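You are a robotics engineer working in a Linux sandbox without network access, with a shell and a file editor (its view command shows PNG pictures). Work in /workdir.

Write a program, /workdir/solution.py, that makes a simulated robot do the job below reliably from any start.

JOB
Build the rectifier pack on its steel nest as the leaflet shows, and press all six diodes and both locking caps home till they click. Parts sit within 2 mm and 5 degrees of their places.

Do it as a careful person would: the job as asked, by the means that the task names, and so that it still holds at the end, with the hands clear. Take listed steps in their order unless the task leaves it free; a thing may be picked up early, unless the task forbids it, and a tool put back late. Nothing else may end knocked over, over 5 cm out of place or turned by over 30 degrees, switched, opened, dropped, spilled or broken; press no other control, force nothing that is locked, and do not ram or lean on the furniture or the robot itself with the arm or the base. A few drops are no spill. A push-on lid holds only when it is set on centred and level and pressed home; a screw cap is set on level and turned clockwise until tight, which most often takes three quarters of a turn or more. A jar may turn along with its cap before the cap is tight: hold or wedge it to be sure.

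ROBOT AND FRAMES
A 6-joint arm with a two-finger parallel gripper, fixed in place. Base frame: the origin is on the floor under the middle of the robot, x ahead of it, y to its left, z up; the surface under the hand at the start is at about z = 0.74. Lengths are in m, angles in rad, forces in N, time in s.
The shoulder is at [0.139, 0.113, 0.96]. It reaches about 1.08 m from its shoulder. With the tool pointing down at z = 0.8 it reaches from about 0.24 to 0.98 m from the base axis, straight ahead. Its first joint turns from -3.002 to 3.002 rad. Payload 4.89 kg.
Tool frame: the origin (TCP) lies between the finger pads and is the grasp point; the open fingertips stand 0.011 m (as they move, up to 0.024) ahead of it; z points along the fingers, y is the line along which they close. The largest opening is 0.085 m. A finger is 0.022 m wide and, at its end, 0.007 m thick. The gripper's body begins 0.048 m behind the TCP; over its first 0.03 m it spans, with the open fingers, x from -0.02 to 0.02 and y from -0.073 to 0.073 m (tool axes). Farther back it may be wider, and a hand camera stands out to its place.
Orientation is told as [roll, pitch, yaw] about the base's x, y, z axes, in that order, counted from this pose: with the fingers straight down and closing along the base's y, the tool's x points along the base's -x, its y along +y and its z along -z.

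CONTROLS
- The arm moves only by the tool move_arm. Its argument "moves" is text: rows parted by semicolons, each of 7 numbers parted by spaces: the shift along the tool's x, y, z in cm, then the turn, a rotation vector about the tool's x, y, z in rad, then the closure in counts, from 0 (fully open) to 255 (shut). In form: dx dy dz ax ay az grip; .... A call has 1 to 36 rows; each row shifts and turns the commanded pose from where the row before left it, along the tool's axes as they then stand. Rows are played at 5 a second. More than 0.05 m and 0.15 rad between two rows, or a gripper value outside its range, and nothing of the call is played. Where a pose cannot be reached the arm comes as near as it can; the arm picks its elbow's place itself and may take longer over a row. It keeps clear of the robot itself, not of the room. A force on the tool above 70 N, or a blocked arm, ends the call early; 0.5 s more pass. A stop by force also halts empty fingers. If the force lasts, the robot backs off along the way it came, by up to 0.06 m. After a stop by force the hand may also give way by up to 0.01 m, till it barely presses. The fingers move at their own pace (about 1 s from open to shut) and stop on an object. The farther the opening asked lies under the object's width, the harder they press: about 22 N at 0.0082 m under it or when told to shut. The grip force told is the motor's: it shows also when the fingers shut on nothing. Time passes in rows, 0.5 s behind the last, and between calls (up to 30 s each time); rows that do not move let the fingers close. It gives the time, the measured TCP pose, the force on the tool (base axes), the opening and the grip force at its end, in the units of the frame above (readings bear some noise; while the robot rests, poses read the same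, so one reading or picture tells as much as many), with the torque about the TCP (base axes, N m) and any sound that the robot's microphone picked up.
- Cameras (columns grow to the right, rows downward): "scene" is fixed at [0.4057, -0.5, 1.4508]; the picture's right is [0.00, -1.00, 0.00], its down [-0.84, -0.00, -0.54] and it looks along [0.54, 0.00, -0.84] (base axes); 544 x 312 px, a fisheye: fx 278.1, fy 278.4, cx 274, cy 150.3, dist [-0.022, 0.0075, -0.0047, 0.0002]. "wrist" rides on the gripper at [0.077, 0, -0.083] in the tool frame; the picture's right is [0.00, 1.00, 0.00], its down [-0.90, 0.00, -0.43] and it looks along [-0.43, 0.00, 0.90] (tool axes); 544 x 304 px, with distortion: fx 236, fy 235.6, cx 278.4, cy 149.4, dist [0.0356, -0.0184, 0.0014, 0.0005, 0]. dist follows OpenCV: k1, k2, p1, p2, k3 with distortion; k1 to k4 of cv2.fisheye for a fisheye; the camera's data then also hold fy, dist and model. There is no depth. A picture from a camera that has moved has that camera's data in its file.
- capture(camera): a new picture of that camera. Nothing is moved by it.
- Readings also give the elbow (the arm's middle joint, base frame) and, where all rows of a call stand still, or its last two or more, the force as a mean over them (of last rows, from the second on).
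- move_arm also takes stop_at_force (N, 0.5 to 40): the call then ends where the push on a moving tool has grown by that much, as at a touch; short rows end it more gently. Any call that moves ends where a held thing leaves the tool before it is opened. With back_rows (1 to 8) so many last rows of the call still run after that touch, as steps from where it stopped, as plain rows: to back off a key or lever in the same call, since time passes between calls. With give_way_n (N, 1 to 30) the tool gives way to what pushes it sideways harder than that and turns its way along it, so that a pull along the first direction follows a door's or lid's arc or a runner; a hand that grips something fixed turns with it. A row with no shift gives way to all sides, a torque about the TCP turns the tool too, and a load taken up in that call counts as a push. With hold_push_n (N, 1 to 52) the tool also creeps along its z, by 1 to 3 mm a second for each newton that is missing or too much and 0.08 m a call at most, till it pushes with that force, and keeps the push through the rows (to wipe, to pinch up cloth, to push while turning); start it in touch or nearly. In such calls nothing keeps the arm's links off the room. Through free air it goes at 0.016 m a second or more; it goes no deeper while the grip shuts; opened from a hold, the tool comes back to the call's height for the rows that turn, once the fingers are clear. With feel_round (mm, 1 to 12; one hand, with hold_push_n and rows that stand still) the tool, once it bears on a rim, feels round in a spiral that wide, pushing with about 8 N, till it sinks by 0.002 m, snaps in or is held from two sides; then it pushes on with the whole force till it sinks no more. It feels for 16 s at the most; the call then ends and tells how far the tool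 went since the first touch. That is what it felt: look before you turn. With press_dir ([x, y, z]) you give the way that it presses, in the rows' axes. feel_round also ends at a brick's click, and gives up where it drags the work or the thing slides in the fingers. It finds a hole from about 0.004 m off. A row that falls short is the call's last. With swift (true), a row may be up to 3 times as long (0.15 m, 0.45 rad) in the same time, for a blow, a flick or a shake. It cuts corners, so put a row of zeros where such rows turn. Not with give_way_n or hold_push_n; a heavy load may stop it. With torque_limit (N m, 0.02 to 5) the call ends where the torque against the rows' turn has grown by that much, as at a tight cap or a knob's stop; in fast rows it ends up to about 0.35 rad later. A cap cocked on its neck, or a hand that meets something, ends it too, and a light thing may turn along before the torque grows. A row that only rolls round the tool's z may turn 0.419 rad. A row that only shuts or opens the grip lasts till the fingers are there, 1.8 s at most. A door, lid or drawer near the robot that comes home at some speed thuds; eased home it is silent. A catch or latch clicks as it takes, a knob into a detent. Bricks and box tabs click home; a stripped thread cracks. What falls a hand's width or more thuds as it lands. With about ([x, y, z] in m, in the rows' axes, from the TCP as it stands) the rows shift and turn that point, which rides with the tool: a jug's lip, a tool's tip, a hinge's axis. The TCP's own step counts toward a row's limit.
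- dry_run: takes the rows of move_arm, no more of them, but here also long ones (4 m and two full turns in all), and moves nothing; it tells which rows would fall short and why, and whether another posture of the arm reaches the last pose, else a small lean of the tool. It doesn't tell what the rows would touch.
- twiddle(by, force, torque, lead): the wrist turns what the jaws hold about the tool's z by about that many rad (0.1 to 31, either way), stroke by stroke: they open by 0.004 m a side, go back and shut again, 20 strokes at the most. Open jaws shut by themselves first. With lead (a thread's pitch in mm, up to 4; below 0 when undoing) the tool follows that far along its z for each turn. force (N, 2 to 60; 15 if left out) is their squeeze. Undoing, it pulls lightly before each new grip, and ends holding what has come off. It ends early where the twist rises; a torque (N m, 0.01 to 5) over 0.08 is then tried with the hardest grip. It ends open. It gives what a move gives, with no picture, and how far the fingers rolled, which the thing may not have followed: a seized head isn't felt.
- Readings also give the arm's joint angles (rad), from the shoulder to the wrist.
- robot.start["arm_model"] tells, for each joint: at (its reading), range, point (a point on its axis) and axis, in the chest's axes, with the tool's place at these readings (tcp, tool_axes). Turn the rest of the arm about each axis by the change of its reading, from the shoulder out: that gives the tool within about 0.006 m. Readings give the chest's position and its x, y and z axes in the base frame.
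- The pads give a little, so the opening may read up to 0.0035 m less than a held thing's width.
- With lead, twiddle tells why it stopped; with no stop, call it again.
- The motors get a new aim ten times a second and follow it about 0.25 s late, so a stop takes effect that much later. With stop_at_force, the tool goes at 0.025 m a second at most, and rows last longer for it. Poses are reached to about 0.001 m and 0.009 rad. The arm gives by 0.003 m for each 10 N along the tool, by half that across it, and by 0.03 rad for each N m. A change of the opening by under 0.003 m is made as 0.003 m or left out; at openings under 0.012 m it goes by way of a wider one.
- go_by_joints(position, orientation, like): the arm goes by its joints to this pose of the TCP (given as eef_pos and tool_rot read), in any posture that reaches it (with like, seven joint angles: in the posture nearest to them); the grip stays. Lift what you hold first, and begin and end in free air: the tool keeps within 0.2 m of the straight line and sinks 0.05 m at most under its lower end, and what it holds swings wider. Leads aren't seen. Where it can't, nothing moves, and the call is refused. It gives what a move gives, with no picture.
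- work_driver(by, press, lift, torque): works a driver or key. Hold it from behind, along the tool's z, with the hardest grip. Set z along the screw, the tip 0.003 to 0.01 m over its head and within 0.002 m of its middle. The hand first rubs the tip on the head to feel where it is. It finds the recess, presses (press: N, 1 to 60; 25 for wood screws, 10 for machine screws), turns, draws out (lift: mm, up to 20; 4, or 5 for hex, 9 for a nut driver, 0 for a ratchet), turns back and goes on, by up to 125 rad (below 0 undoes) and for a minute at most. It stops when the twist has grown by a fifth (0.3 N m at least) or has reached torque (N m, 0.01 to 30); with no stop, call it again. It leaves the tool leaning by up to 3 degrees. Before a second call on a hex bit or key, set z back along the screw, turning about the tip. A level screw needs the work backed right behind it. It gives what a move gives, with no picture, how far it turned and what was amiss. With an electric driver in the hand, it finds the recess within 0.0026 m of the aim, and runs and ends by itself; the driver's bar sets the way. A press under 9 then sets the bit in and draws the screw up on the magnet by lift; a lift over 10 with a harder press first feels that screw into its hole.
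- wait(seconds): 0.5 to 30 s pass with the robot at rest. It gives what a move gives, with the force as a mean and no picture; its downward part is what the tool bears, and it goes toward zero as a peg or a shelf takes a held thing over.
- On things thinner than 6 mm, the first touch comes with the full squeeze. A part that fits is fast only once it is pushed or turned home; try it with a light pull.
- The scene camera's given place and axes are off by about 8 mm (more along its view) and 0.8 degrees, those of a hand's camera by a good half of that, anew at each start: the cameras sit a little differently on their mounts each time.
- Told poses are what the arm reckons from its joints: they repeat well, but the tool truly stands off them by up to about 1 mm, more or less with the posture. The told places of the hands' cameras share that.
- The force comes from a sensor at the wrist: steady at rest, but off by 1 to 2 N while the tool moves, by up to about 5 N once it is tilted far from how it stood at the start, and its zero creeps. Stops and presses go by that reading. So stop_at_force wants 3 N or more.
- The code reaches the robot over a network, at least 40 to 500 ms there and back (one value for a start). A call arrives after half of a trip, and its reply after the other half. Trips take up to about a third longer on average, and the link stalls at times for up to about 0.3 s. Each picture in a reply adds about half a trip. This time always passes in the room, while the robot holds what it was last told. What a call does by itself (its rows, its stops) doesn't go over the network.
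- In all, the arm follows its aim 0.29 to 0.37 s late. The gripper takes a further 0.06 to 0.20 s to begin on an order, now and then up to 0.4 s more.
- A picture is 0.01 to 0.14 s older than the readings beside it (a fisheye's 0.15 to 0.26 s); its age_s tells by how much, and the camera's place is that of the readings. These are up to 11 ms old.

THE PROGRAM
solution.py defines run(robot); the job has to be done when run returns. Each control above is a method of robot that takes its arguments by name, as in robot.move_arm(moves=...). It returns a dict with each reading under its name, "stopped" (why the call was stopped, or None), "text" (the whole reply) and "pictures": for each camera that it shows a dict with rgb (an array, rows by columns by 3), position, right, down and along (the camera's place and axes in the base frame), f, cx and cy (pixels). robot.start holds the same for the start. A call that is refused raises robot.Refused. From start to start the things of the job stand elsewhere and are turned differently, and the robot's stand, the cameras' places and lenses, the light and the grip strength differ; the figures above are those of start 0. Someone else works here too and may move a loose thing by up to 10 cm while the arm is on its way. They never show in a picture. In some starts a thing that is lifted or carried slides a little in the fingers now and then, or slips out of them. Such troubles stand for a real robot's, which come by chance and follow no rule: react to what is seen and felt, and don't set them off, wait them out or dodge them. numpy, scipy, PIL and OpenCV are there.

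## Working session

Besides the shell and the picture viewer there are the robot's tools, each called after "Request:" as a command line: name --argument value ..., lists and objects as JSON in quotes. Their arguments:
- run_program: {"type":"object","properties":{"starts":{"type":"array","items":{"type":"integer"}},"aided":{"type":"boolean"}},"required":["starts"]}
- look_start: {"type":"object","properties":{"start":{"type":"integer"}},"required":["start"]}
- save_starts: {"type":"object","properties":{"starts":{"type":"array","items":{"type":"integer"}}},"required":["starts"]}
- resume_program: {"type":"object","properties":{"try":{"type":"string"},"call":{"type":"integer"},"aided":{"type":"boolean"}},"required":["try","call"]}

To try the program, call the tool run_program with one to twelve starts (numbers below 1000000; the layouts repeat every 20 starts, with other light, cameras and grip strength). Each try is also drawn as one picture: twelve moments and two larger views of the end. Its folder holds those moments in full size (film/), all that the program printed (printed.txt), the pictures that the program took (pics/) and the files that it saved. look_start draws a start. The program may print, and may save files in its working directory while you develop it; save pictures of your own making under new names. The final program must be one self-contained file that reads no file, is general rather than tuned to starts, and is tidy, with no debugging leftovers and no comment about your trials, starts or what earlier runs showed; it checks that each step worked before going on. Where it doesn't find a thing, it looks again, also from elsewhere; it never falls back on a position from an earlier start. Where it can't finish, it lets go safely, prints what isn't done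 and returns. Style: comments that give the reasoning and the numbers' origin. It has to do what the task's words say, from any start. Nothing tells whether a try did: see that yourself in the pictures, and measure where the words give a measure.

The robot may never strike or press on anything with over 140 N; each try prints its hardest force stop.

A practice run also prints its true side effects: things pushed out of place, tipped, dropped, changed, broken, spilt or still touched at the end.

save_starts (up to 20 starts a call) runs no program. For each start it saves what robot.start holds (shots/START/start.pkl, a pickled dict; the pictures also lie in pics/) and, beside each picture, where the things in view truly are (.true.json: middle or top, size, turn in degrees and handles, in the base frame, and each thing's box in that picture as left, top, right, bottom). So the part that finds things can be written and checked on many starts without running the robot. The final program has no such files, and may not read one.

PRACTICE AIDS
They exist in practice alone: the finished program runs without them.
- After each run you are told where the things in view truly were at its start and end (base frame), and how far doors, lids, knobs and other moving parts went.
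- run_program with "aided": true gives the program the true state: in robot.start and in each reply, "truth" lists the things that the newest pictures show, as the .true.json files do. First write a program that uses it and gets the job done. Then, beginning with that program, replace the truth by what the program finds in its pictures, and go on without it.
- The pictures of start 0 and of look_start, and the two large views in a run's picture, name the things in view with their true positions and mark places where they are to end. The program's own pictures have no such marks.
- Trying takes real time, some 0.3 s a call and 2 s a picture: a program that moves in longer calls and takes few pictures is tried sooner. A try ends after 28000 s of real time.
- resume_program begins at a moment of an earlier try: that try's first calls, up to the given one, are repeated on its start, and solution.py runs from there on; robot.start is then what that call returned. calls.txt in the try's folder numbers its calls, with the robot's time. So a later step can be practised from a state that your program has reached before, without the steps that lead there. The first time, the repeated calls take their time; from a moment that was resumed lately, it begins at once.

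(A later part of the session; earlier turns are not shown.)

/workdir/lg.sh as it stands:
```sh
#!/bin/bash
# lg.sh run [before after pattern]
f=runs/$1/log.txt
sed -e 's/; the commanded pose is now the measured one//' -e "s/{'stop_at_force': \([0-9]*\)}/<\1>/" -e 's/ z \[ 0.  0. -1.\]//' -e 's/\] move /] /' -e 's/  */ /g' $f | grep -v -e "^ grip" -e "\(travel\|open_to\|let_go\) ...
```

```bash
cd /workdir; cat src/70_job.py
```

```text
# ---------------------------------------------------------------- grips

TIPS_UP = 1.3 * MM  # fingertips over the underside of a plate or a lying part
# Fingertips over an upright part's underside: as high as can be, for the fins, but with 4.5 mm
# of the part between the pads, since they ride up over less than 2.5 mm.
GRIP_HEIGHT = {BLACK: 8.3 * MM, RED: 8.3 * MM, CAP: 6 * MM}
TILT = 62 * DEG  # a diode let go 28 degrees off upright falls onto its heavy copper base


class Grip:
    """A way to hold a part: the tool's pose, the part's pose in the tool and its width between the pads."""

    def __init__(self, shape, T, tips, yaw, width, cost=0.0):
        self.shape, self.width, self.cost = shape, width, cost
        self.tool = tips_at(tips, hand_axes(yaw), width)
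        self.held = inv(self.tool) @ T
        self.opening = width + 10 * MM

    def tool_for(self, T):
        """The tool's pose that has the held part at T."""
        return T @ inv(self.held)


def grips_for(shape, T):
    if shape.ring:  # across the ring; the flat inner pad meets the hollow side with both its edges
        inner, outer, half, _ = shape.ring
        near, last = np.sqrt(inner ** 2 - PAD_HALF ** 2), half - np.arcsin((PAD_HALF + 3 * MM) / inner)
        tabs = shape.boxes[np.hypot(*shape.boxes[:, :2].T) > outer, 3]
        return [Grip(shape, T, apply(T, polar((near + outer) / 2, angle, TIPS_UP)),
                     heading(T[:3, 0]) + angle + side * np.pi / 2, outer - near, abs(angle))
                for angle in np.arange(-80, 80.1, 2.5) * DEG for side in (-1, 1)
                if abs(angle) < last and (abs(tabs - angle) * outer > PAD_HALF + 4 * MM).all()]
    width = 2 * radius_of(shape)
    if abs(T[2, 2]) > 0.9:
        foot = np.r_[T[:2, 3], min(T[2, 3], apply(T, UP * length_of(shape))[2])]
        width = width if shape is CAP else 11.1 * MM
        return [Grip(shape, T, foot + UP * GRIP_HEIGHT[shape], yaw, width) for yaw in np.arange(0, 360, 15) * DEG]
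    # Lying: the camera on the side of the top, and the underside 2 mm past the pads' edge, lets it be stood up.
    yaw, low = heading(-T[:3, 2]), UP * (TIPS_UP - radius_of(shape))
    return [Grip(shape, T, apply(T, UP * (PAD_HALF + 2 * MM)) + low, yaw, width)] + [
        Grip(shape, T, apply(T, UP * along) + low, yaw + turn, width, 20.0)
        for along in np.array([-3, 1, 5, 9]) * MM for turn in (0, np.pi)]


# ---------------------------------------------------------------- fetching

Sighting = collections.namedtuple("Sighting", "score T eye")


class Hand:
    """Finds a loose part and ends with it between the fingers, the right way up."""

    def __init__(self, bench):
        self.bench, self.arm, self.camera = bench, bench.arm, bench.camera
        self.sightings = collections.defaultdict(list)
        self.grip = None

    def forget(self, shape, T):
        middle = middle_of(shape, T)
        self.sightings[shape] = [seen for seen in self.sightings[shape] if apart(middle, middle_of(shape, seen.T)) > 15 * MM]

    def expect(self, shape, T):
        """Notes where the hand has left a part: the first place to look."""
        self.forget(shape, T)
        self.sightings[shape].append(Sighting(2.0, T, raised(T, 1.0)))

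    def remember(self, picture, shape):
        found = [Sighting(score, T, picture.eye) for score, T in find(self.bench, picture, shape)]
        for seen in sorted(found, key=lambda seen: seen.score):
            self.forget(shape, seen.T)
            self.sightings[shape].append(seen)
        return found

    def seek(self, shape):
        """The surest sighting of such a part; if there is none, the bench is searched."""
        bench = self.bench
        views = [(0, 0, 0.3), (-0.1, -0.2, 0.3), (-0.1, 0.2, 0.3), (0.13, -0.22, 0.3), (0.13, 0.15, 0.3),
                 (0.02, 0, 0.17), (0.13, -0.04, 0.25), (-0.17, 0, 0.25), (0, -0.33, 0.25), (0, 0.35, 0.3)]
        while not self.sightings[shape]:
            if not views:
                raise Trouble(f"no loose {shape.name} is to be seen")
            x, y, distance = views.pop(0)
            self.arm.open_to(NARROW)
            view = bench.view(apply(bench.nest, [x, y, 0]), distance, bench.yaw, 15 * DEG)
            self.remember(bench.look(view), shape)
        return max(self.sightings[shape], key=lambda seen: seen.score)

    def choose_grip(self, shape, T, eye, seat):
        """The grip with most room for the fingers, where the part lies and, for a plate, where it goes."""
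        bench = self.bench
        relief, best = bench.relief(eye, [(shape, T)]), (-np.inf, None)
        now = lean_and_yaw(self.arm.aim[:3, :3])[1]
        for grip in grips_for(shape, T):
            if not (bench.clear(grip.tool, grip.opening) and bench.clear(bench.aloft(grip.tool), grip.opening)):
                continue
            gaps = grip.width + np.array([11, 8, 5]) * MM
            rooms = [min(relief.room(apply(grip.tool, hand_points(gap))), (gap - grip.width) / 2) for gap in gaps]
            grip.opening, room = gaps[np.argmax(rooms)], min(max(rooms), 4 * MM)
            if shape.ring:
                there = grip.tool_for(seat)
                if not bench.clear(there, grip.opening):
                    continue
                room = min(room, 2 * relief.room(apply(there, hand_points(grip.width + 5 * MM))))
            yaw = heading(-grip.tool[:3, 0])
            turning = 0.5 * abs(wrap(yaw - now)) + 0.2 * abs(wrap(yaw - bench.yaw))
            best = max(best, (room / MM - 20 * (room < MM) - grip.cost - turning, grip), key=lambda choice: choice[0])
        return best[1]

    def approach(self, shape, seat):
        """Goes above a part and looks, until the hand is right over the grip that the last look suggests."""
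        arm, bench, fresh = self.arm, self.bench, False
        _, T, eye = self.seek(shape)
        for _ in range(10):
            grip = self.choose_grip(shape, T, eye, seat)
            self.forget(shape, T)
            if grip is None and fresh:
                raise Trouble(f"the hand has no room at the {shape.name}")
            if grip is None:
                bench.travel(bench.view(middle_of(shape, T), 0.2, bench.yaw, 0))
            else:
                step = offset(bench.aloft(grip.tool), arm.aim)
                if fresh and np.hypot(*step[:2]) < 12 * MM and np.linalg.norm(step[3:]) < 25 * DEG:
                    return grip
                bench.travel(bench.aloft(grip.tool))
                arm.open_to(grip.opening)
            found = [seen for seen in self.remember(bench.look(), shape) if apart(seen.T[:3, 3], T[:3, 3]) < 25 * MM]
            fresh = bool(found)
            _, T, eye = max(found, key=lambda seen: seen.score) if found else self.seek(shape)
        raise Trouble(f"the {shape.name} doesn't stay in its place")

    def pick(self, shape, seat):
        arm = self.arm
        grip = self.approach(shape, seat)
        T = grip.tool @ grip.held
        self.expect(shape, T)
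        arm.open_to(grip.opening)
        arm.move(raised(grip.tool, 30 * MM))
        if arm.feel(-UP * 30 * MM, 5, 2.5 * MM) and arm.pose[2, 3] - grip.tool[2, 3] > 1.5 * MM:
            raise Trouble(f"a finger came down on something beside the {shape.name}")
        arm.open_to(0)
        if not -4 * MM < arm.gap - grip.width < 2.5 * MM:
            raise Trouble(f"the fingers missed the {shape.name}")
        grip.tool, grip.held = arm.pose, inv(arm.pose) @ T
        self.grip = grip
        if not shape.ring:
            grip.held[1, 3] = 0  # the pads centre it
            if is_upright(T):  # while it stands its height is sure, so one picture gives its place in the hand
                self.inspect(self.camera.take(), [MM, 0.3 * MM, 0, 0, 0, 0])
        arm.move(self.bench.aloft(arm.aim), step=0.02)

    def inspect(self, picture, spread):
        """Measures the held part's pose in the tool; returns how far it was off the last measure."""
        grip, axes = self.grip, picture.tool[:3, :3]
        shape, before = grip.shape, grip.held
        T = picture.tool @ before
        if shape.ring:
            slides = lattice(np.arange(-4, 4.1) * MM, np.arange(-2, 2.1) * MM, [0], [0], [0], np.arange(-4, 4.1) * DEG)
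            T = best_shift(shape, T, picture, slides @ np.kron(np.eye(2), axes).T)
        else:
            _, T = most_like(shape, T, picture, np.outer(np.arange(-6, 6.1, 0.25) * MM, axes[:, 0]))
        grip.held = inv(picture.tool) @ fit(shape, T, [picture], spread, (3, 2, 1.5), axes=axes)
        return offset(grip.held, before)

    def free_spot(self):
        """The tool's pose for standing the held part up on bare mat near the nest."""
        bench, grip = self.bench, self.grip
        relief, points = bench.relief(), hand_points(grip.width + 16 * MM)
        spots = apply(bench.nest, lattice(np.arange(-0.17, 0.12, 0.01), np.arange(-0.3, 0.25, 0.01), [0]))
        around = relief.room(spots[:, None] + UP * MM)
        spots, around = spots[around > 15 * MM], around[around > 15 * MM]
        choices = []
        for turn in (90, 75, 60):
            swing = self.arm.swing(tips_at(apply(bench.nest, [-0.1, 0.25, 0]), FINGERS_DOWN, 0))
            axes = hand_axes(swing + turn * DEG, TILT)
            part = pose((0, 0, 0), axes) @ grip.held
            rim = (radius_of(grip.shape) - MM) * np.hypot(*part[:2, 2])
            tool = pose(UP * rim - part[:3, 3], axes)
            room = np.minimum(relief.room(spots[:, None] + apply(tool, points)) * 2, around)
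            score = np.minimum(room, 45 * MM) - 0.1 * np.linalg.norm(spots - apply(bench.nest, [-0.1, 0, 0]), axis=1)
            choices += [(s - (90 - turn) * 0.1 * MM, shifted(tool, spot))
                        for s, spot, r in zip(score, spots, room) if r > 8 * MM]
        for _, T in sorted(choices, key=lambda choice: -choice[0]):
            if bench.clear(T, grip.opening) and bench.clear(bench.aloft(T), grip.opening):
                return T
        raise Trouble("no room to stand a part up")

    def let_go(self, play):
        """Opens by so much and lifts the hand."""
        arm = self.arm
        self.grip = None
        arm.open_to(arm.gap + play)
        arm.move(self.bench.aloft(arm.aim), step=0.015)

    def set_down(self, tool):
        """Lowers the held part onto the bench and lets go; returns its pose."""
        arm, grip = self.arm, self.grip
        self.bench.travel(raised(tool, 8 * MM))
        arm.feel(-UP * 8.5 * MM, 3, 0.8 * MM)
        T = arm.pose @ grip.held
        self.let_go((6 if grip.shape.ring else 14) * MM)
        return T

    def stand_up(self):
        """Tips the held lying part onto its base or, if the grip won't do for that, lays it where another will."""
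        bench, grip = self.bench, self.grip
        shape, origin = grip.shape, grip.tool @ grip.held
        bench.travel(raised(self.free_spot(), 30 * MM))
        picture = self.camera.take()
        self.inspect(picture, [MM, 0.3 * MM, 0.3 * MM, DEG, 2 * DEG, 0])
        bench.note(picture, [(shape, picture.tool @ grip.held)])
        tool = self.free_spot()
        if grip.cost > 0:
            place = np.r_[(tool @ grip.held)[:2, 3], bench.z + radius_of(shape)]
            turn = rot(UP * (bench.yaw + 1.25 * np.pi - heading(origin[:3, 2])))
            T = self.set_down(grip.tool_for(pose(place, turn @ origin[:3, :3])))
        else:
            T = flat([*self.set_down(tool)[:2, 3], bench.z])
        self.forget(shape, origin)
        self.expect(shape, T)

    def fetch(self, shape, seat):
        for _ in range(5):
            self.pick(shape, seat)
            if shape.ring or is_upright(self.grip.tool @ self.grip.held):
                return
            self.stand_up()
        raise Trouble(f"the {shape.name} won't stand up")

    def free(self):
        """Ends with the hand empty and aloft; what it still holds goes back to where it came from."""
        arm, grip = self.arm, self.grip
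        if grip and arm.gap > grip.width - 4 * MM:
            self.set_down(grip.tool)
        else:
            self.let_go(6 * MM if arm.closure == 255 else 0)


# ---------------------------------------------------------------- building

NARROW = 5 * MM  # an opening that straddles a diode's lead and bears on its body
POCKET_DEPTH = 3.5 * MM


class Job:
    def __init__(self, robot):
        self.arm = Arm(robot)
        self.camera = Camera(self.arm)
        self.bench = Bench(self.arm, self.camera)
        self.hand = Hand(self.bench)

    def refit(self, index, pictures, others=(), spread=MM):
        """Measures a built part anew."""
        shape, T = self.bench.solids[index]
        rest = [solid for k, solid in enumerate(self.bench.solids) if k > index] + list(others)
        return fit(shape, T, pictures, [spread, spread, 0, 0, 0, spread / 0.1], (3, 2, 1.5), rest)

    def put(self, base, place, entry):
        """Lowers the held part onto its place on the built part number base; entry is where they first meet."""
        arm, bench, hand = self.arm, self.bench, self.hand
        grip, under = hand.grip, bench.solids[base][1]
        shape = grip.shape

        def goal():
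            seat = under @ place
            if shape.ring:
                return grip.tool_for(seat)
            angle = heading(place[:3, 3])  # the fingers close along the radius, where the fins leave room
            tool = pose((0, 0, 0), hand_axes(bench.yaw + angle - np.copysign(np.pi / 2, angle)))
            return shifted(tool, seat[:3, 3] - (tool @ grip.held)[:3, 3])

        for attempt in range(3):
            bench.travel(raised(goal(), entry + (5 if shape.ring else 12) * MM))
            picture = self.camera.take()
            spread = [2 * MM, MM, MM, DEG, DEG, 2 * DEG] if shape.ring else [MM, 0.3 * MM, 0, 0, 0, 0]
            slid = hand.inspect(picture, spread)
            if not shape.ring and np.linalg.norm(slid[:3]) > 0.8 * MM:
                raise Trouble(f"the {shape.name} slid in the fingers")
            under = self.refit(base, [picture], [(shape, picture.tool @ grip.held)], 0.5 * MM)
            arm.move(raised(goal(), entry + 2 * MM))
            arm.feel(-UP * (entry + 2.5 * MM), 8)
            left = arm.pose[2, 3] - goal()[2, 3]
            print("left", left / MM, offset(arm.pose, goal()) * 1000)
            if left < (1.5 * MM if shape.ring else entry + 0.3 * MM if shape is not CAP else 4 * MM):
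                hand.forget(shape, grip.tool @ grip.held)
                hand.let_go(6 * MM)
                return under @ place
            self.camera.take()
        raise Trouble(f"the {shape.name} won't go into its place")

    def look_at_pack(self):
        bench = self.bench
        self.arm.open_to(NARROW)
        return bench.look(bench.view(apply(bench.nest, [0.02, 0, 0.025]), 0.17, bench.yaw, 10 * DEG))

    def press(self, shape, T):
        arm, bench = self.arm, self.bench
        tool = tips_at(apply(T, UP * length_of(shape)), hand_axes(bench.yaw), arm.gap)
        bench.travel(raised(tool, 12 * MM))
        arm.feel(-UP * 14 * MM, 4)
        print("press", (arm.pose[2, 3] - tool[2, 3]) / MM, arm.force)
        arm.sounds = ""
        for force in (26, 40):
            arm.feel(-UP * (force * 0.6 + 3) * MM, force, 0.8 * MM)
            print("press", (arm.pose[2, 3] - tool[2, 3]) / MM, arm.force)
            if "snap" in arm.sounds or "click" in arm.sounds:
                break
        arm.open_to(12 * MM)  # so narrow an opening shuts at a touch, on the diode's lead
        arm.move(bench.aloft(tool), step=0.02)

    def add(self, shape, base, place, entry):
        bench, hand = self.bench, self.hand
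        for attempt in range(4):
            try:
                hand.fetch(shape, bench.solids[base][1] @ place)
                T = self.put(base, place, entry)
                break
            except Trouble as trouble:
                print("TROUBLE", trouble)
                hand.free()
        else:
            raise Trouble("gave up")
        bench.built.append((shape, inv(bench.nest) @ T))
        last = len(bench.built) - 1
        picture = self.look_at_pack()
        if shape.ring:
            bench.built[last] = (shape, inv(bench.nest) @ self.refit(last, [picture]))
        else:
            self.refit(last, [picture])
            self.press(shape, T)
        return last

    def build(self):
        for picture in self.bench.survey()[:3]:
            for shape in (LARGE, FRAME, SMALL, BLACK, RED, CAP):
                self.hand.remember(picture, shape)
        large = self.add(LARGE, 0, pose(UP * NEST_TOP), 12 * MM)
        for angle in POCKET_ANGLES:
            self.add(BLACK, large, pose(polar(52 * MM, angle, 6 * MM - POCKET_DEPTH)), POCKET_DEPTH)
        self.add(FRAME, large, pose(UP * 6 * MM), 22 * MM)
        small = self.add(SMALL, large, pose(UP * 14 * MM), 14 * MM)
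        for angle in POCKET_ANGLES:
            self.add(RED, small, pose(polar(29 * MM, angle, 6 * MM - POCKET_DEPTH)), POCKET_DEPTH)
        for post in POSTS:
            self.add(CAP, large, pose(post * MM + UP * 20 * MM), 8 * MM)
        self.look_at_pack()


def run(robot):
    Job(robot).build()
```

```bash
cd /workdir; sed -n 288,315p src/40_vision.py; ls runs/012_start0 runs/012_start0/film | head -40; cat runs/012_start0/printed.txt
```

```text
        return tuple(np.moveaxis(np.clip(cells, 0, np.array(self.shape) - 1), -1, 0))

    def draw(self, picture, image):
        """The image as it lies on the plane, and which cells it covers."""
        pixels = picture.project(self.points)
        steep = unit(picture.eye[:3, 3] - self.points)[..., 2] > 0.45
        return picture.sample(image, pixels), picture.shows(pixels) & steep


def search_outline(plan, votes, shape, yaws):
    """Slides and turns a shape's outline over a plan of votes (+1 like the thing, -1 like the mat).

    Returns the best score (1 is perfect) and its pose on the plan.
    """
    radius = int((abs(shape.edges[:, :2]).max() * 1.2 + 20 * MM) / plan.cell)
    cells = np.arange(-radius, radius + 1) * plan.cell
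    points = lattice(cells, cells, [0]).reshape(len(cells), len(cells), 3)
    body, near, far = (shape.height(points, grow * MM) > 0 for grow in (0, 4, 12))
    margin = far & ~near
    outline = (body / body.sum() - margin / margin.sum()).astype(np.float32) / 2
    best = (-1.0, None)
    for yaw in yaws:
        mask = cv2.warpAffine(outline, cv2.getRotationMatrix2D((radius, radius), yaw / DEG, 1), outline.shape)
        score = cv2.filter2D(votes.astype(np.float32), -1, mask, borderType=cv2.BORDER_CONSTANT)
        cell = np.unravel_index(score.argmax(), score.shape)
        if score[cell] > best[0]:
            best = (float(score[cell]), pose(plan.points[cell], plan.frame[:3, :3] @ rot(UP * yaw)))
    return best
runs/012_start0:
calls.txt
film
film.png
log.pkl
log.txt
pics
printed.txt
solution.py

runs/012_start0/film:
00_0s.png
01_37s.png
02_76s.png
03_98s.png
04_128s.png
05_163s.png
06_229s.png
07_289s.png
08_358s.png
09_446s.png
10_617s.png
11_690s.png
real s 489 cpu 49 pics 66 ['TROUBLE stopped in row 17: the held thing left the tool; the commanded pose is now the measured one', 'TROUBLE the fingers missed the black diode', 'TROUBLE stopped in row 16: the held thing left the tool; the commanded pose is now the measured one']
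```

View /workdir/start0/pics/000_wrist.png

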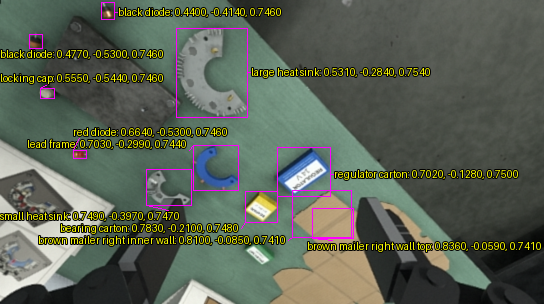

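View /workdir/runs/012_start0/film.png

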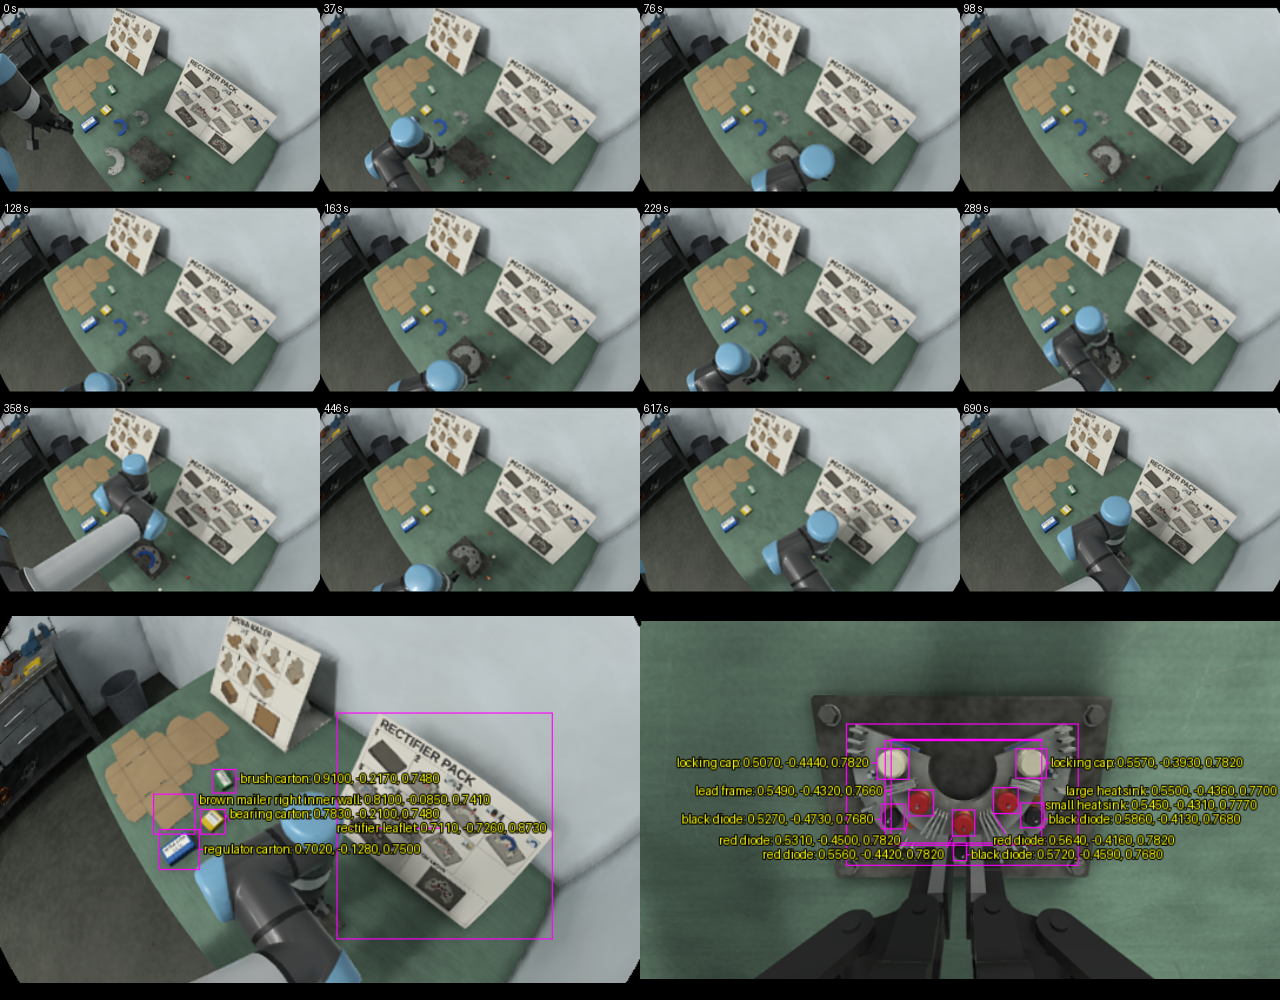

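```bash
cd /workdir; ./lg.sh 012_start0 200 200 | head -230
```

```text
[1] survey/find_nest tips gap 85.1 F [-0.1 -0.1 -0.4] 
[2] survey/find_nest tips gap 85.1 F [-0.5 -0.2 -0.8] 
[3] pic 0 survey/find_nest
[4] survey tips [ 47.8 219.9 223.2] gap 85.1 F [-0.8 -0.3 -0.7] 
[5] pic 1 survey
[6] survey tips [ 48. -120.5 223.2] gap 85.1 F [-0.4 0. -1. ] 
[7] pic 2 survey
[9] pic 3 survey
[11] pic 4 survey
[14] survey/feel <4> tips [ 0.3 0.4 15.8] gap 9.6 F [0.1 0. 0.8] stopped in row 11: TOUCH 
 found large heat sink 0.96 [-118.3 104.7 0. ] yaw -31.6 z [0. 0. 1.]
 found lead frame 0.92 [ 14.9 208.1 0. ] yaw -17.9 z [0. 0. 1.]
 found small heat sink 0.69 [119.9 169.4 0. ] yaw -11.1 z [0. 0. 1.]
 found black diode 0.63 [ 23.2 -279.9 6.3] yaw 143.3 z [-0.8 0.6 0. ]
 found black diode 0.61 [ 42.4 -115.8 6.3] yaw -161.6 z [-0.95 -0.32 0. ]
 found red diode 0.67 [ -98.3 -180. 6.3] yaw 12.5 z [0.98 0.22 0. ]
 found red diode 0.57 [ 66.1 -185.7 6.3] yaw 7.8 z [0.99 0.14 0. ]
 found red diode 0.68 [174. 7.2 6.3] yaw 138.7 z [-0.75 0.66 0. ]
 found locking cap 1.15 [ 99.3 -74.5 0. ] yaw 44.6 z [0. 0. 1.]
 found locking cap 1.13 [ -46.1 -134.5 0. ] yaw 44.6 z [0. 0. 1.]
 found large heat sink 0.78 [-117.1 104.4 0. ] yaw -31.6 z [0. 0. 1.]
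 found lead frame 0.93 [ 16.2 208.1 0. ] yaw -18.2 z [0. 0. 1.]
 found small heat sink 0.97 [121.3 169.1 0. ] yaw -11.0 z [0. 0. 1.]
 found black diode 0.65 [-67. -56.3 6.3] yaw -129.3 z [-0.63 -0.77 0. ]
 found black diode 0.69 [ 44.4 -117.3 6.3] yaw -163.2 z [-0.96 -0.29 0. ]
 found locking cap 1.09 [100.9 -76.3 0. ] yaw 44.6 z [0. 0. 1.]
 found large heat sink 0.76 [-118.6 105.5 0. ] yaw -31.1 z [0. 0. 1.]
 found lead frame 0.83 [ 14.7 208.8 0. ] yaw -17.9 z [0. 0. 1.]
 found small heat sink 0.96 [119.4 169.9 0. ] yaw -11.0 z [0. 0. 1.]
 found black diode 0.69 [-69.7 -54.6 6.3] yaw -123.4 z [-0.55 -0.84 0. ]
 found black diode 0.67 [ 22.4 -279.5 6.3] yaw 139.0 z [-0.75 0.66 0. ]
 found black diode 0.70 [ 42.2 -115.3 6.3] yaw -161.6 z [-0.95 -0.32 0. ]
 found red diode 0.74 [ -98.9 -179.1 6.3] yaw 9.2 z [0.99 0.16 0. ]
 found red diode 0.79 [ 65.5 -183.1 6.3] yaw 2.5 z [1. 0.04 0. ]
 found locking cap 1.15 [ -46.3 -133.5 0. ] yaw 44.6 z [0. 0. 1.]
 found locking cap 1.15 [ 99. -73.4 0. ] yaw 44.6 z [0. 0. 1.]
[17] pic 5 pick/approach
 found large heat sink 0.86 [-117.8 106.1 0. ] yaw -31.8 z [0. 0. 1.]
[18] pick tips [-80.1 82.8 32.8] gap 51.2 F [-0.3 -0.1 0.5] 
[19] pick/feel <5> tips [-79.7 82.4 3.6] gap 51.2 F [-0.4 0.1 0.5] 
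[21] pick tips [-79.6 82.7 62.3] gap 39.9 F [ 0.1 0. -1. ] 
[23] pic 6 put
 held large heat sink moved [ 0.17 -0.41 -0.69] [-0.1 0.4 -0.2] agree 0.72 like 0.00
 refit steel nest [ 0.6 -0.1 0. ] yaw -0.2 z [0. 0. 1.] agree 0.39 like 0.00
[24] put tips [44.7 -0.1 31.8] gap 39.9 F [-0.5 0. -0.1] 
[25] put/feel <8> tips [44.4 -0. 17.3] gap 39.9 F [0.3 0.5 2.2] 
left 0.09507973287858906 [-0.02 0.53 0.1 0.35 5.79 -1.06]
[30] pic 7 look_at_pack
 refit large heat sink [ 0.1 -0.3 16. ] yaw -0.1 z [0. 0. 1.] agree 0.65 like 0.00
[33] pic 8 pick/approach
 found black diode 0.75 [-69.1 -54.3 6.3] yaw -126.3 z [-0.59 -0.81 0. ]
 found black diode 0.75 [ 21.5 -279.9 6.3] yaw 129.8 z [-0.64 0.77 0. ]
 found black diode 0.77 [ 42.4 -114.4 6.3] yaw -160.6 z [-0.94 -0.33 0. ]
[34] pick tips [ 29.4 -118.6 31. ] gap 24.1 F [0. 0.3 0.4] 
[35] pick/feel <5> tips [ 29.8 -118.9 1.8] gap 24.1 F [-0.1 0. 0.8] 
[37] pick tips [ 30. -119.1 61.7] gap 12.5 F [ 0. -0.1 -0.2] 
[38] stand_up/travel tips [-97.1 -19.5 41.9] gap 0.0 F [1.5 0.9 4.1] stopped in row 17: the held thing left the tool 
TROUBLE stopped in row 17: the held thing left the tool
[43] pic 9 pick/approach
 found black diode 0.74 [-69.2 -54.2 6.3] yaw -125.7 z [-0.58 -0.81 0. ]
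 found black diode 0.76 [ 21.9 -280.3 6.3] yaw 132.6 z [-0.68 0.74 0. ]
[45] pic 10 pick/approach
 found black diode 0.76 [ 20.6 -279.7 6.3] yaw 127.8 z [-0.61 0.79 0. ]
[46] pick tips [ 12.5 -269.6 31.7] gap 24.1 F [-0.2 -0.2 0.8] 
[47] pick/feel <5> tips [ 12.5 -269.2 2. ] gap 24.1 F [ 0. -0.4 0.4] 
[49] pick tips [ 12.3 -269.4 62.9] gap 12.5 F [-0.1 0. -0.1] 
[51] pic 11 stand_up
 held black diode moved [-0.41 -0.1 0.02] [ 0. -4.7 -0. ] agree 0.45 like 0.72
[53] stand_up/set_down/feel <3> tips [-150.2 -40.6 12.8] gap 11.9 F [1.5 0.5 3.4] 
[58] pic 12 pick/approach
 found black diode 0.75 [-68.9 -53.5 6.3] yaw -125.4 z [-0.58 -0.81 0. ]
 found black diode 0.82 [-150.9 -29. 0. ] yaw 44.6 z [0. 0. 1.]
[59] pick tips [-151.1 -29.3 38.5] gap 22.1 F [0. 0. 0.6] 
[60] pick/feel <5> tips [-150.9 -29.5 8.5] gap 22.1 F [-0.2 0. 0.5] 
[62] pic 13 pick
 held black diode moved [0.14 0.09 0. ] [-0. -0. -0.] agree 0.36 like 0.54
[63] pick tips [-151.4 -29.3 61.6] gap 11.2 F [-0.1 -0.2 -0.3] 
[65] pic 14 put
 held black diode moved [ 0.11 -0.32 0. ] [-0. -0. -0.] agree 0.44 like 0.73
 refit large heat sink [-0.2 -0.1 16. ] yaw -0.3 z [0. 0. 1.] agree 0.61 like 0.00
[66] put tips [51.9 -0.9 31.8] gap 11.2 F [-0.1 -0.1 0.4] 
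[67] put/feel <8> tips [52. -0.7 30.4] gap 11.2 F [ 0. -0.4 1.3] stopped in row 7: TOUCH 
left 3.751716162667673 [-0.22 -0.31 3.75 2.83 0.02 -2.08]
[72] pic 15 look_at_pack
 refit black diode [52.9 0. 18.5] yaw -0.3 z [0. 0. 1.] agree 0.65 like 0.53
[74] press/feel <4> tips [51.7 -0.6 32.5] gap 4.3 F [-0.3 0.3 1.5] stopped in row 15: TOUCH 
press 1.2145061393030732 [-0.3 0.3 1.5]
[75] press/feel <26> tips [51.7 -0.8 31. ] gap 5.0 F [-1.4 0.4 3.8] stopped in row 19: TOUCH ['heard: snap']
press -0.28549386069687266 [-1.4 0.4 3.8]
[77] press tips [52. -1. 60.9] gap 12.5 F [-0.2 -0.1 -0.1] 
[80] pic 16 pick/approach
 found black diode 0.61 [-104.4 5.6 6.3] yaw 100.1 z [-0.18 0.98 0. ]
 found black diode 0.76 [-69.5 -53.5 6.3] yaw -120.5 z [-0.51 -0.86 0. ]
[81] pick tips [-76.3 -64.4 31.4] gap 23.1 F [0.2 0.2 0.8] 
[82] pick/feel <5> tips [-76.1 -64.3 1.3] gap 23.1 F [0. 0. 0.3] 
[84] pick tips [-76.3 -64.4 61.9] gap 12.5 F [ 0.1 -0.1 -0.5] 
[86] pic 17 stand_up
 held black diode moved [-1.01 0.09 0.14] [-0. -1. 0.] agree 0.37 like 0.67
[88] stand_up/set_down/feel <3> tips [-137.4 -50.9 12.2] gap 12.5 F [1.7 0.7 4.4] stopped in row 11: TOUCH 
[93] pic 18 pick/approach
 found black diode 0.82 [-140.7 -39.1 0. ] yaw 44.6 z [0. 0. 1.]
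[94] pick tips [-140. -38.9 38.6] gap 22.1 F [-0.2 0. 0.4] 
[95] pick/feel <5> tips [-140.2 -39.2 8.2] gap 22.1 F [-0.3 0. 0.5] 
[97] pic 19 pick
 held black diode moved [0.02 0.05 0. ] [ 0. -0. 0.] agree 0.32 like 0.57
[98] pick tips [-140.2 -39.1 61.7] gap 11.6 F [-0.1 -0.4 -0.6] 
[100] pic 20 put
 held black diode moved [-0.37 0.07 0. ] [ 0. -0. 0.] agree 0.49 like 0.74
 refit large heat sink [-0.1 0.6 16. ] yaw -0.2 z [0. 0. 1.] agree 0.68 like 0.00
[101] put tips [ 29.3 -42.4 32.1] gap 11.6 F [-0.2 0. 0.3] 
[102] put/feel <8> tips [ 29.4 -42.5 26.6] gap 11.6 F [-0.2 0.4 3.4] 
left 0.014371609852403822 [ 0.06 -0.05 0.01 -3.29 -1.47 -3.74]
[107] pic 21 look_at_pack
 refit black diode [ 29.1 -42.3 18.5] yaw -0.2 z [0. 0. 1.] agree 0.38 like 0.61
[109] press/feel <4> tips [ 29.8 -42.4 32.5] gap 4.0 F [-0.2 0.1 1.5] stopped in row 15: TOUCH 
press 1.1913811642730865 [-0.2 0.1 1.5]
[110] press/feel <26> tips [ 29.8 -42.3 31.2] gap 4.0 F [-0.9 0.5 4.4] stopped in row 18: TOUCH ['heard: snap']
press -0.10861883572688136 [-0.9 0.5 4.4]
[112] press tips [ 29.8 -42.2 60.9] gap 11.9 F [-0.1 -0.1 -0.1] 
[115] pic 22 pick/approach
 found black diode 0.71 [-104.5 5.9 6.3] yaw 99.7 z [-0.17 0.99 0. ]
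[116] pick tips [-106.8 18.7 30.9] gap 24.1 F [-0.3 -0.2 0.6] 
[117] pick/feel <5> tips [-106.4 18.6 1. ] gap 24.1 F [-0.2 -0.6 0.3] 
TROUBLE the fingers missed the black diode
[123] pic 23 pick/approach
 found black diode 0.72 [-88.8 -65.7 6.3] yaw 105.6 z [-0.27 0.96 0. ]
[125] pic 24 pick/approach
 found black diode 0.73 [-88.9 -65.4 6.3] yaw 101.9 z [-0.21 0.98 0. ]
[126] pick tips [-92.1 -52.4 31.2] gap 24.1 F [-0.3 -0.1 0.6] 
[127] pick/feel <5> tips [-91.7 -52.5 1.3] gap 24.1 F [-0.2 -0.2 0.6] 
[129] pick tips [-91.9 -52.2 62.3] gap 12.5 F [-0.5 -0.4 0.1] 
[131] pic 25 stand_up
 held black diode moved [ 0.47 -0.03 0.15] [ 0. -3.9 0. ] agree 0.44 like 0.70
[133] stand_up/set_down/feel <3> tips [-97.2 9.1 11.6] gap 12.5 F [1.5 1.2 4.1] stopped in row 11: TOUCH 
[138] pic 26 pick/approach
 found black diode 0.80 [-100.9 21.3 0. ] yaw 44.6 z [0. 0. 1.]
[139] pick tips [-101.5 21.1 38.8] gap 22.1 F [-0.1 -0.2 0.8] 
[140] pick/feel <5> tips [-101.4 21.3 8.9] gap 22.1 F [ 0. -0.3 0.5] 
[142] pic 27 pick
 held black diode moved [-0.48 0.04 0. ] [ 0. -0. -0.] agree 0.41 like 0.61
[143] pick tips [-100.9 21. 62.2] gap 11.2 F [-0.2 -0.3 -0.3] 
[145] pic 28 put
 held black diode moved [0.09 0.04 0. ] [-0. -0. -0.] agree 0.47 like 0.68
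 refit large heat sink [ 0.3 -0.5 16. ] yaw -0.2 z [0. 0. 1.] agree 0.59 like 0.00
[146] put tips [29.9 42.2 33.3] gap 11.2 F [-0.6 -0.2 0.8] 
[147] put/feel <8> tips [30.2 41.8 29.8] gap 11.2 F [-1.7 1.4 7.1] 
left 2.631749667310168 [-0.11 -0.16 2.63 -6.52 -3.23 -0. ]
[152] pic 29 look_at_pack
 refit black diode [30.5 43.1 18.5] yaw -0.2 z [0. 0. 1.] agree 0.65 like 0.83
[154] press/feel <4> tips [30. 41.8 32.4] gap 5.0 F [ 0. -0.3 1.5] stopped in row 15: TOUCH 
press 1.130504496637763 [ 0. -0.3 1.5]
[155] press/feel <26> tips [30.3 41.7 31.2] gap 5.0 F [-0.4 -0.3 3.6] stopped in row 18: TOUCH ['heard: snap']
press -0.06949550336221577 [-0.4 -0.3 3.6]
[157] press tips [30.1 41.8 61.5] gap 11.9 F [-0.1 -0.3 -0.3] 
[160] pic 30 pick/approach
 found lead frame 0.81 [ 16.1 209. 0. ] yaw -18.2 z [0. 0. 1.]
[161] pick tips [ 41.6 186.9 31.4] gap 28.7 F [ 0.1 -0.5 0.5] 
[162] pick/feel <5> tips [ 41.2 187.2 1.7] gap 28.7 F [ 0.2 -0.6 0.7] 
[164] pick tips [ 41.4 186.8 61.5] gap 18.5 F [ 0. -0.1 -0.3] 
[166] pic 31 put
 held lead frame moved [ 0.31 0.41 -0.06] [ 0.2 0.2 -0.5] agree 0.77 like 0.00
 refit large heat sink [-0.2 0.7 16. ] yaw 0.0 z [0. 0. 1.] agree 0.38 like 0.00
[167] put tips [ 31.3 -12. 46.7] gap 18.5 F [-0.3 -0.1 0.1] 
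[168] put/feel <8> tips [ 31.3 -12. 23.4] gap 18.5 F [-0.7 1. 3.7] 
left 0.4946810800258161 [ 0.43 -0.14 0.49 -1.49 0.89 0.9 ]
[173] pic 32 look_at_pack
 refit lead frame [-0.2 0.5 22. ] yaw 0.1 z [0. 0. 1.] agree 0.69 like 0.00
[176] pic 33 pick/approach
 found small heat sink 0.87 [120.8 169.8 0. ] yaw -11.2 z [0. 0. 1.]
[179] pic 34 pick/approach
 found small heat sink 0.87 [120.7 169.8 0. ] yaw -11.1 z [0. 0. 1.]
[180] pick tips [148. 158.7 31.8] gap 38.9 F [ 0. -0.2 0.4] 
[181] pick/feel <5> tips [148.1 158.5 2.5] gap 38.9 F [ 0.4 -0.2 0.8] 
[183] pick tips [148.5 158.9 62. ] gap 27.1 F [0.1 0. 0.2] 
[185] pic 35 put
 held small heat sink moved [ 1. -0.6 -0.32] [-0.5 0.3 -1.3] agree 0.70 like 0.00
 refit large heat sink [ 0.1 0.3 16. ] yaw 0.3 z [0. 0. 1.] agree 0.40 like 0.00
[186] put tips [28.4 -4.4 47. ] gap 27.1 F [-0.2 -0.3 0.4] 
[187] put/feel <8> tips [28.6 -4.4 31.6] gap 27.1 F [-0.6 -0.1 4.9] 
left 0.19164215743894264 [0.39 0.38 0.19 1.71 5.14 2.39]
[192] pic 36 look_at_pack
 refit small heat sink [ 0.1 0.4 30. ] yaw 0.3 z [0. 0. 1.] agree 0.64 like 0.00
[195] pic 37 pick/approach
 found red diode 0.82 [ 65. -182.4 6.3] yaw 1.1 z [1. 0.02 0. ]
 found red diode 0.75 [-100.2 -177.7 6.3] yaw 6.5 z [0.99 0.11 0. ]
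[196] pick tips [ 77.8 -182.2 31.5] gap 24.1 F [ 0. -0.2 0.7] 
[197] pick/feel <5> tips [ 77.4 -182.5 1.5] gap 24.1 F [-0.4 -0.3 0.5] 
[199] pick tips [ 77.3 -182.1 61.9] gap 12.5 F [ 0.1 -0.1 -0.1] 
[200] stand_up/travel tips [ 4.2 -140.7 59.3] gap 0.0 F [ 1.1 -0.5 1.9] stopped in row 16: the held thing left the tool 
TROUBLE stopped in row 16: the held thing left the tool
[205] pic 38 pick/approach
 found red diode 0.75 [-100.2 -177.8 6.3] yaw 6.8 z [0.99 0.12 0. ]
[207] pic 39 pick/approach
 found red diode 0.82 [ -99.1 -177.8 6.3] yaw 10.5 z [0.98 0.18 0. ]
[208] pick tips [ -86.8 -175.2 31.5] gap 24.1 F [0. 0. 0.6] 
[209] pick/feel <5> tips [ -86.6 -175.3 1.3] gap 24.1 F [-0.1 -0.3 1. ] 
[211] pick tips [ -86.5 -175.4 61.6] gap 12.5 F [-0.3 -0.3 -0.1] 
[214] pic 40 stand_up
 held red diode moved [0.23 0.09 0.14] [0. 2.3 0. ] agree 0.52 like 0.68
[216] stand_up/set_down/feel <3> tips [-119.8 -50.6 11.4] gap 12.5 F [1.8 0.7 3.9] stopped in row 11: TOUCH 
[221] pic 41 pick/approach
 found red diode 0.84 [ 15.2 -127.8 6.3] yaw 80.1 z [0.17 0.99 0. ]
 found red diode 0.91 [-120.3 -38.6 0. ] yaw 44.6 z [0. 0. 1.]
[222] pick tips [-120.7 -38.7 39. ] gap 22.1 F [ 0. -0.3 0.8] 
[223] pick/feel <5> tips [-120.6 -38.4 8.7] gap 22.1 F [ 0. -0.2 0.7] 
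[225] pic 42 pick
 held red diode moved [0.17 0.22 0. ] [-0. 0. -0.] agree 0.39 like 0.63
[226] pick tips [-120.3 -38.4 62.1] gap 11.6 F [-0.2 -0.3 -0.2] 
[228] pic 43 put
 held red diode moved [-0.15 0.03 0. ] [-0. 0. 0.] agree 0.44 like 0.69
 refit small heat sink [-0.4 0.4 30. ] yaw 0.2 z [0. 0. 1.] agree 0.62 like 0.00
[229] put tips [28. 0.3 46.1] gap 11.6 F [ 0. -0.1 0.5] 
[230] put/feel <8> tips [28. 0.4 41.7] gap 11.6 F [ 0.5 -0.3 2.9] 
left 0.6974608090765111 [-0.15 0.45 0.7 -3.57 3.5 2.92]
[235] pic 44 look_at_pack
 refit red diode [28.9 0.7 32.5] yaw 0.2 z [0. 0. 1.] agree 0.52 like 0.82
[237] press/feel <4> tips [28.8 0.3 46.7] gap 4.0 F [-0.1 -0.4 1.2] stopped in row 15: TOUCH 
press 1.329627899567143 [-0.1 -0.4 1.2]
[238] press/feel <26> tips [29.4 0.3 45.3] gap 4.0 F [-0.5 0.5 3.8] stopped in row 19: TOUCH ['heard: snap']
press -0.07037210043281394 [-0.5 0.5 3.8]
[240] press tips [28.8 1. 61.2] gap 11.9 F [-0.1 -0.1 -0.2] 
[243] pic 45 pick/approach
 found red diode 0.83 [ 15. -128. 6.3] yaw 83.2 z [0.12 0.99 0. ]
[244] pick tips [ 16.6 -114.9 30.8] gap 24.1 F [-0.1 -0.1 0.5] 
[245] pick/feel <5> tips [ 16.6 -114.8 1. ] gap 24.1 F [ 0. -0.2 0.5] 
[247] pick tips [ 16.6 -114.8 61.3] gap 12.5 F [ 0. -0.1 -0.4] 
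[249] pic 46 stand_up
 held red diode moved [-0.28 0.08 0.14] [-0. -0.8 0. ] agree 0.58 like 0.66
[251] stand_up/set_down/feel <3> tips [-137.4 -31.1 11.9] gap 12.5 F [1.7 0.9 6.3] 
[256] pic 47 pick/approach
```

```bash
cd /workdir; ./lg.sh 012_start1 6 8 | cut -c1-150; sed -n 36,42p runs/012_start0/calls.txt | cut -c1-300
```

```text
[38] pick tips [-35.9 108.1 31.9] gap 23.7 F [0.5 0.5 0.2] 
[39] pick/feel <5> tips [-35.3 108.3 2. ] gap 23.7 F [0. 0.7 0.4] 
[41] pick tips [-35.7 108.1 61.8] gap 12.5 F [ 0.2 -0.9 0.1] 
[43] pic 11 stand_up
 held black diode moved [ 2.48 -0.06 -0.09] [-0. -5.4 -0. ] agree 0.68 like 0.72
[44] stand_up/set_down/travel tips [-128.4 50.5 9.6] gap 0.0 F [ 0.3 -0.3 0. ] stopped in row 36: the held thing left the tool 
TROUBLE stopped in row 36: the held thing left the tool
[49] pic 12 pick/approach
 found black diode 0.65 [-135.4 42.6 6.3] yaw -143.0 z [-0.8 -0.6 0. ]
[51] pic 13 pick/approach
 found black diode 0.75 [-145.3 -148.2 6.3] yaw -57.3 z [ 0.54 -0.84 0. ]
 found black diode 0.77 [ -5.8 -154.4 6.3] yaw -131.5 z [-0.66 -0.75 0. ]
[52] pick tips [ -13.9 -164. 32.2] gap 24.0 F [0. 0.3 0.8] 
[53] pick/feel <5> tips [ -13.3 -164.2 1.7] gap 24.0 F [0.6 0.3 1.2] 
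[55] pick tips [ -14. -164. 61.9] gap 12.5 F [ 0.3 -0.2 0. ] 
--
[259] pic 49 pick/approach
 found red diode 0.84 [ -59.9 -197.8 6.3] yaw -84.5 z [ 0.1 -1. 0. ]
[260] pick tips [ -58.2 -211.1 30.9] gap 24.0 F [ 0.6 -0.3 0.4] 
[261] pick/feel <5> tips [ -58.3 -211.3 0.8] gap 24.0 F [0.8 0. 0.5] 
[263] pick tips [ -58.4 -211.2 61.6] gap 12.5 F [ 0.5 -0.6 -0.2] 
[264] stand_up/travel tips [-96.1 -10.6 41.3] gap 0.0 F [ 2.4 -0.5 0.5] stopped in row 11: the held thing left the tool 
TROUBLE stopped in row 11: the held thing left the tool
[269] pic 50 pick/approach
[272] pic 51 pick/approach/seek
 found red diode 0.81 [-105.3 12.4 6.3] yaw 112.9 z [-0.39 0.92 0. ]
[275] pic 52 pick/approach
 found red diode 0.89 [-105.1 12.7 6.3] yaw 110.0 z [-0.34 0.94 0. ]
[276] pick tips [-109.6 24.8 31.2] gap 24.0 F [ 1.1 -0.1 0. ] 
[277] pick/feel <5> tips [-109.9 25. 1.7] gap 24.0 F [ 0.7 -0.3 0.6] 
[279] pick tips [-109.9 25. 61.8] gap 12.5 F [ 0.9 -0.9 -0.4] 
[281] pic 53 stand_up
 held red diode moved [-0.63 -0.15 0.12] [-0. 2.9 -0. ] agree 0.62 like 0.73
[282] stand_up/set_down/travel tips [-126. 60.2 19.8] gap 0.0 F [ 2.3 -0.3 0.8] stopped in row 8: the held thing left the tool 
TROUBLE stopped in row 8: the held thing left the tool
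[287] pic 54 pick/approach
 found red diode 0.91 [-134.8 83.4 6.3] yaw 111.6 z [-0.37 0.93 0. ]
[289] pic 55 pick/approach
 found red diode 0.89 [-135.2 82.8 6.3] yaw 110.0 z [-0.34 0.94 0. ]
[290] pick tips [-139.6 94.5 32. ] gap 24.0 F [ 1.3 -0.3 0.8] 
[291] pick/feel <5> tips [-139.8 94.7 1.7] gap 24.0 F [ 0.9 -0.3 0.5] 
[293] pick tips [-139.7 94.7 62.5] gap 12.2 F [ 0.7 -0.7 0.1] 
[295] pic 56 stand_up
--
[303] pick tips [-110.4 -59.6 38.6] gap 22.1 F [2. 0. 0.3] 
[304] pick/feel <5> tips [-110.1 -59.4 8.7] gap 22.1 F [ 0.9 -0.7 0.7] 
[306] pic 58 pick
 held red diode moved [0.11 0.14 0. ] [ 0. 0. -0.] agree 0.35 like 0.63
[307] pick tips [-110.5 -59.5 61.5] gap 11.5 F [ 1.3 -0.8 -0.5] 
[308] put/travel tips [-47.9 -18.4 62.5] gap 0.0 F [ 0.4 -0.6 0.1] stopped in row 10: the held thing left the tool 
TROUBLE stopped in row 10: the held thing left the tool
[313] pic 59 pick/approach
[316] pic 60 pick/approach/seek
 found red diode 0.85 [-69. -25.1 6.3] yaw 144.6 z [-0.81 0.58 0. ]
[319] pic 61 pick/approach
 found red diode 0.86 [-69.2 -25.7 6.3] yaw 140.2 z [-0.77 0.64 0. ]
[320] pick tips [-79.1 -17.8 30.9] gap 24.0 F [ 1. -1. 0.6] 
[321] pick/feel <5> tips [-79. -17.8 1.6] gap 24.0 F [ 1.4 -0.2 0.8] 
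[323] pick tips [-79.2 -17.6 61.8] gap 12.2 F [ 1.6 -0.3 -0.6] 
36 74.2 s move_arm
37 76.0 s move_arm
38 80.4 s move_arm
39 81.7 s move_arm
40 83.0 s move_arm
41 87.4 s move_arm
42 88.9 s move_arm
```

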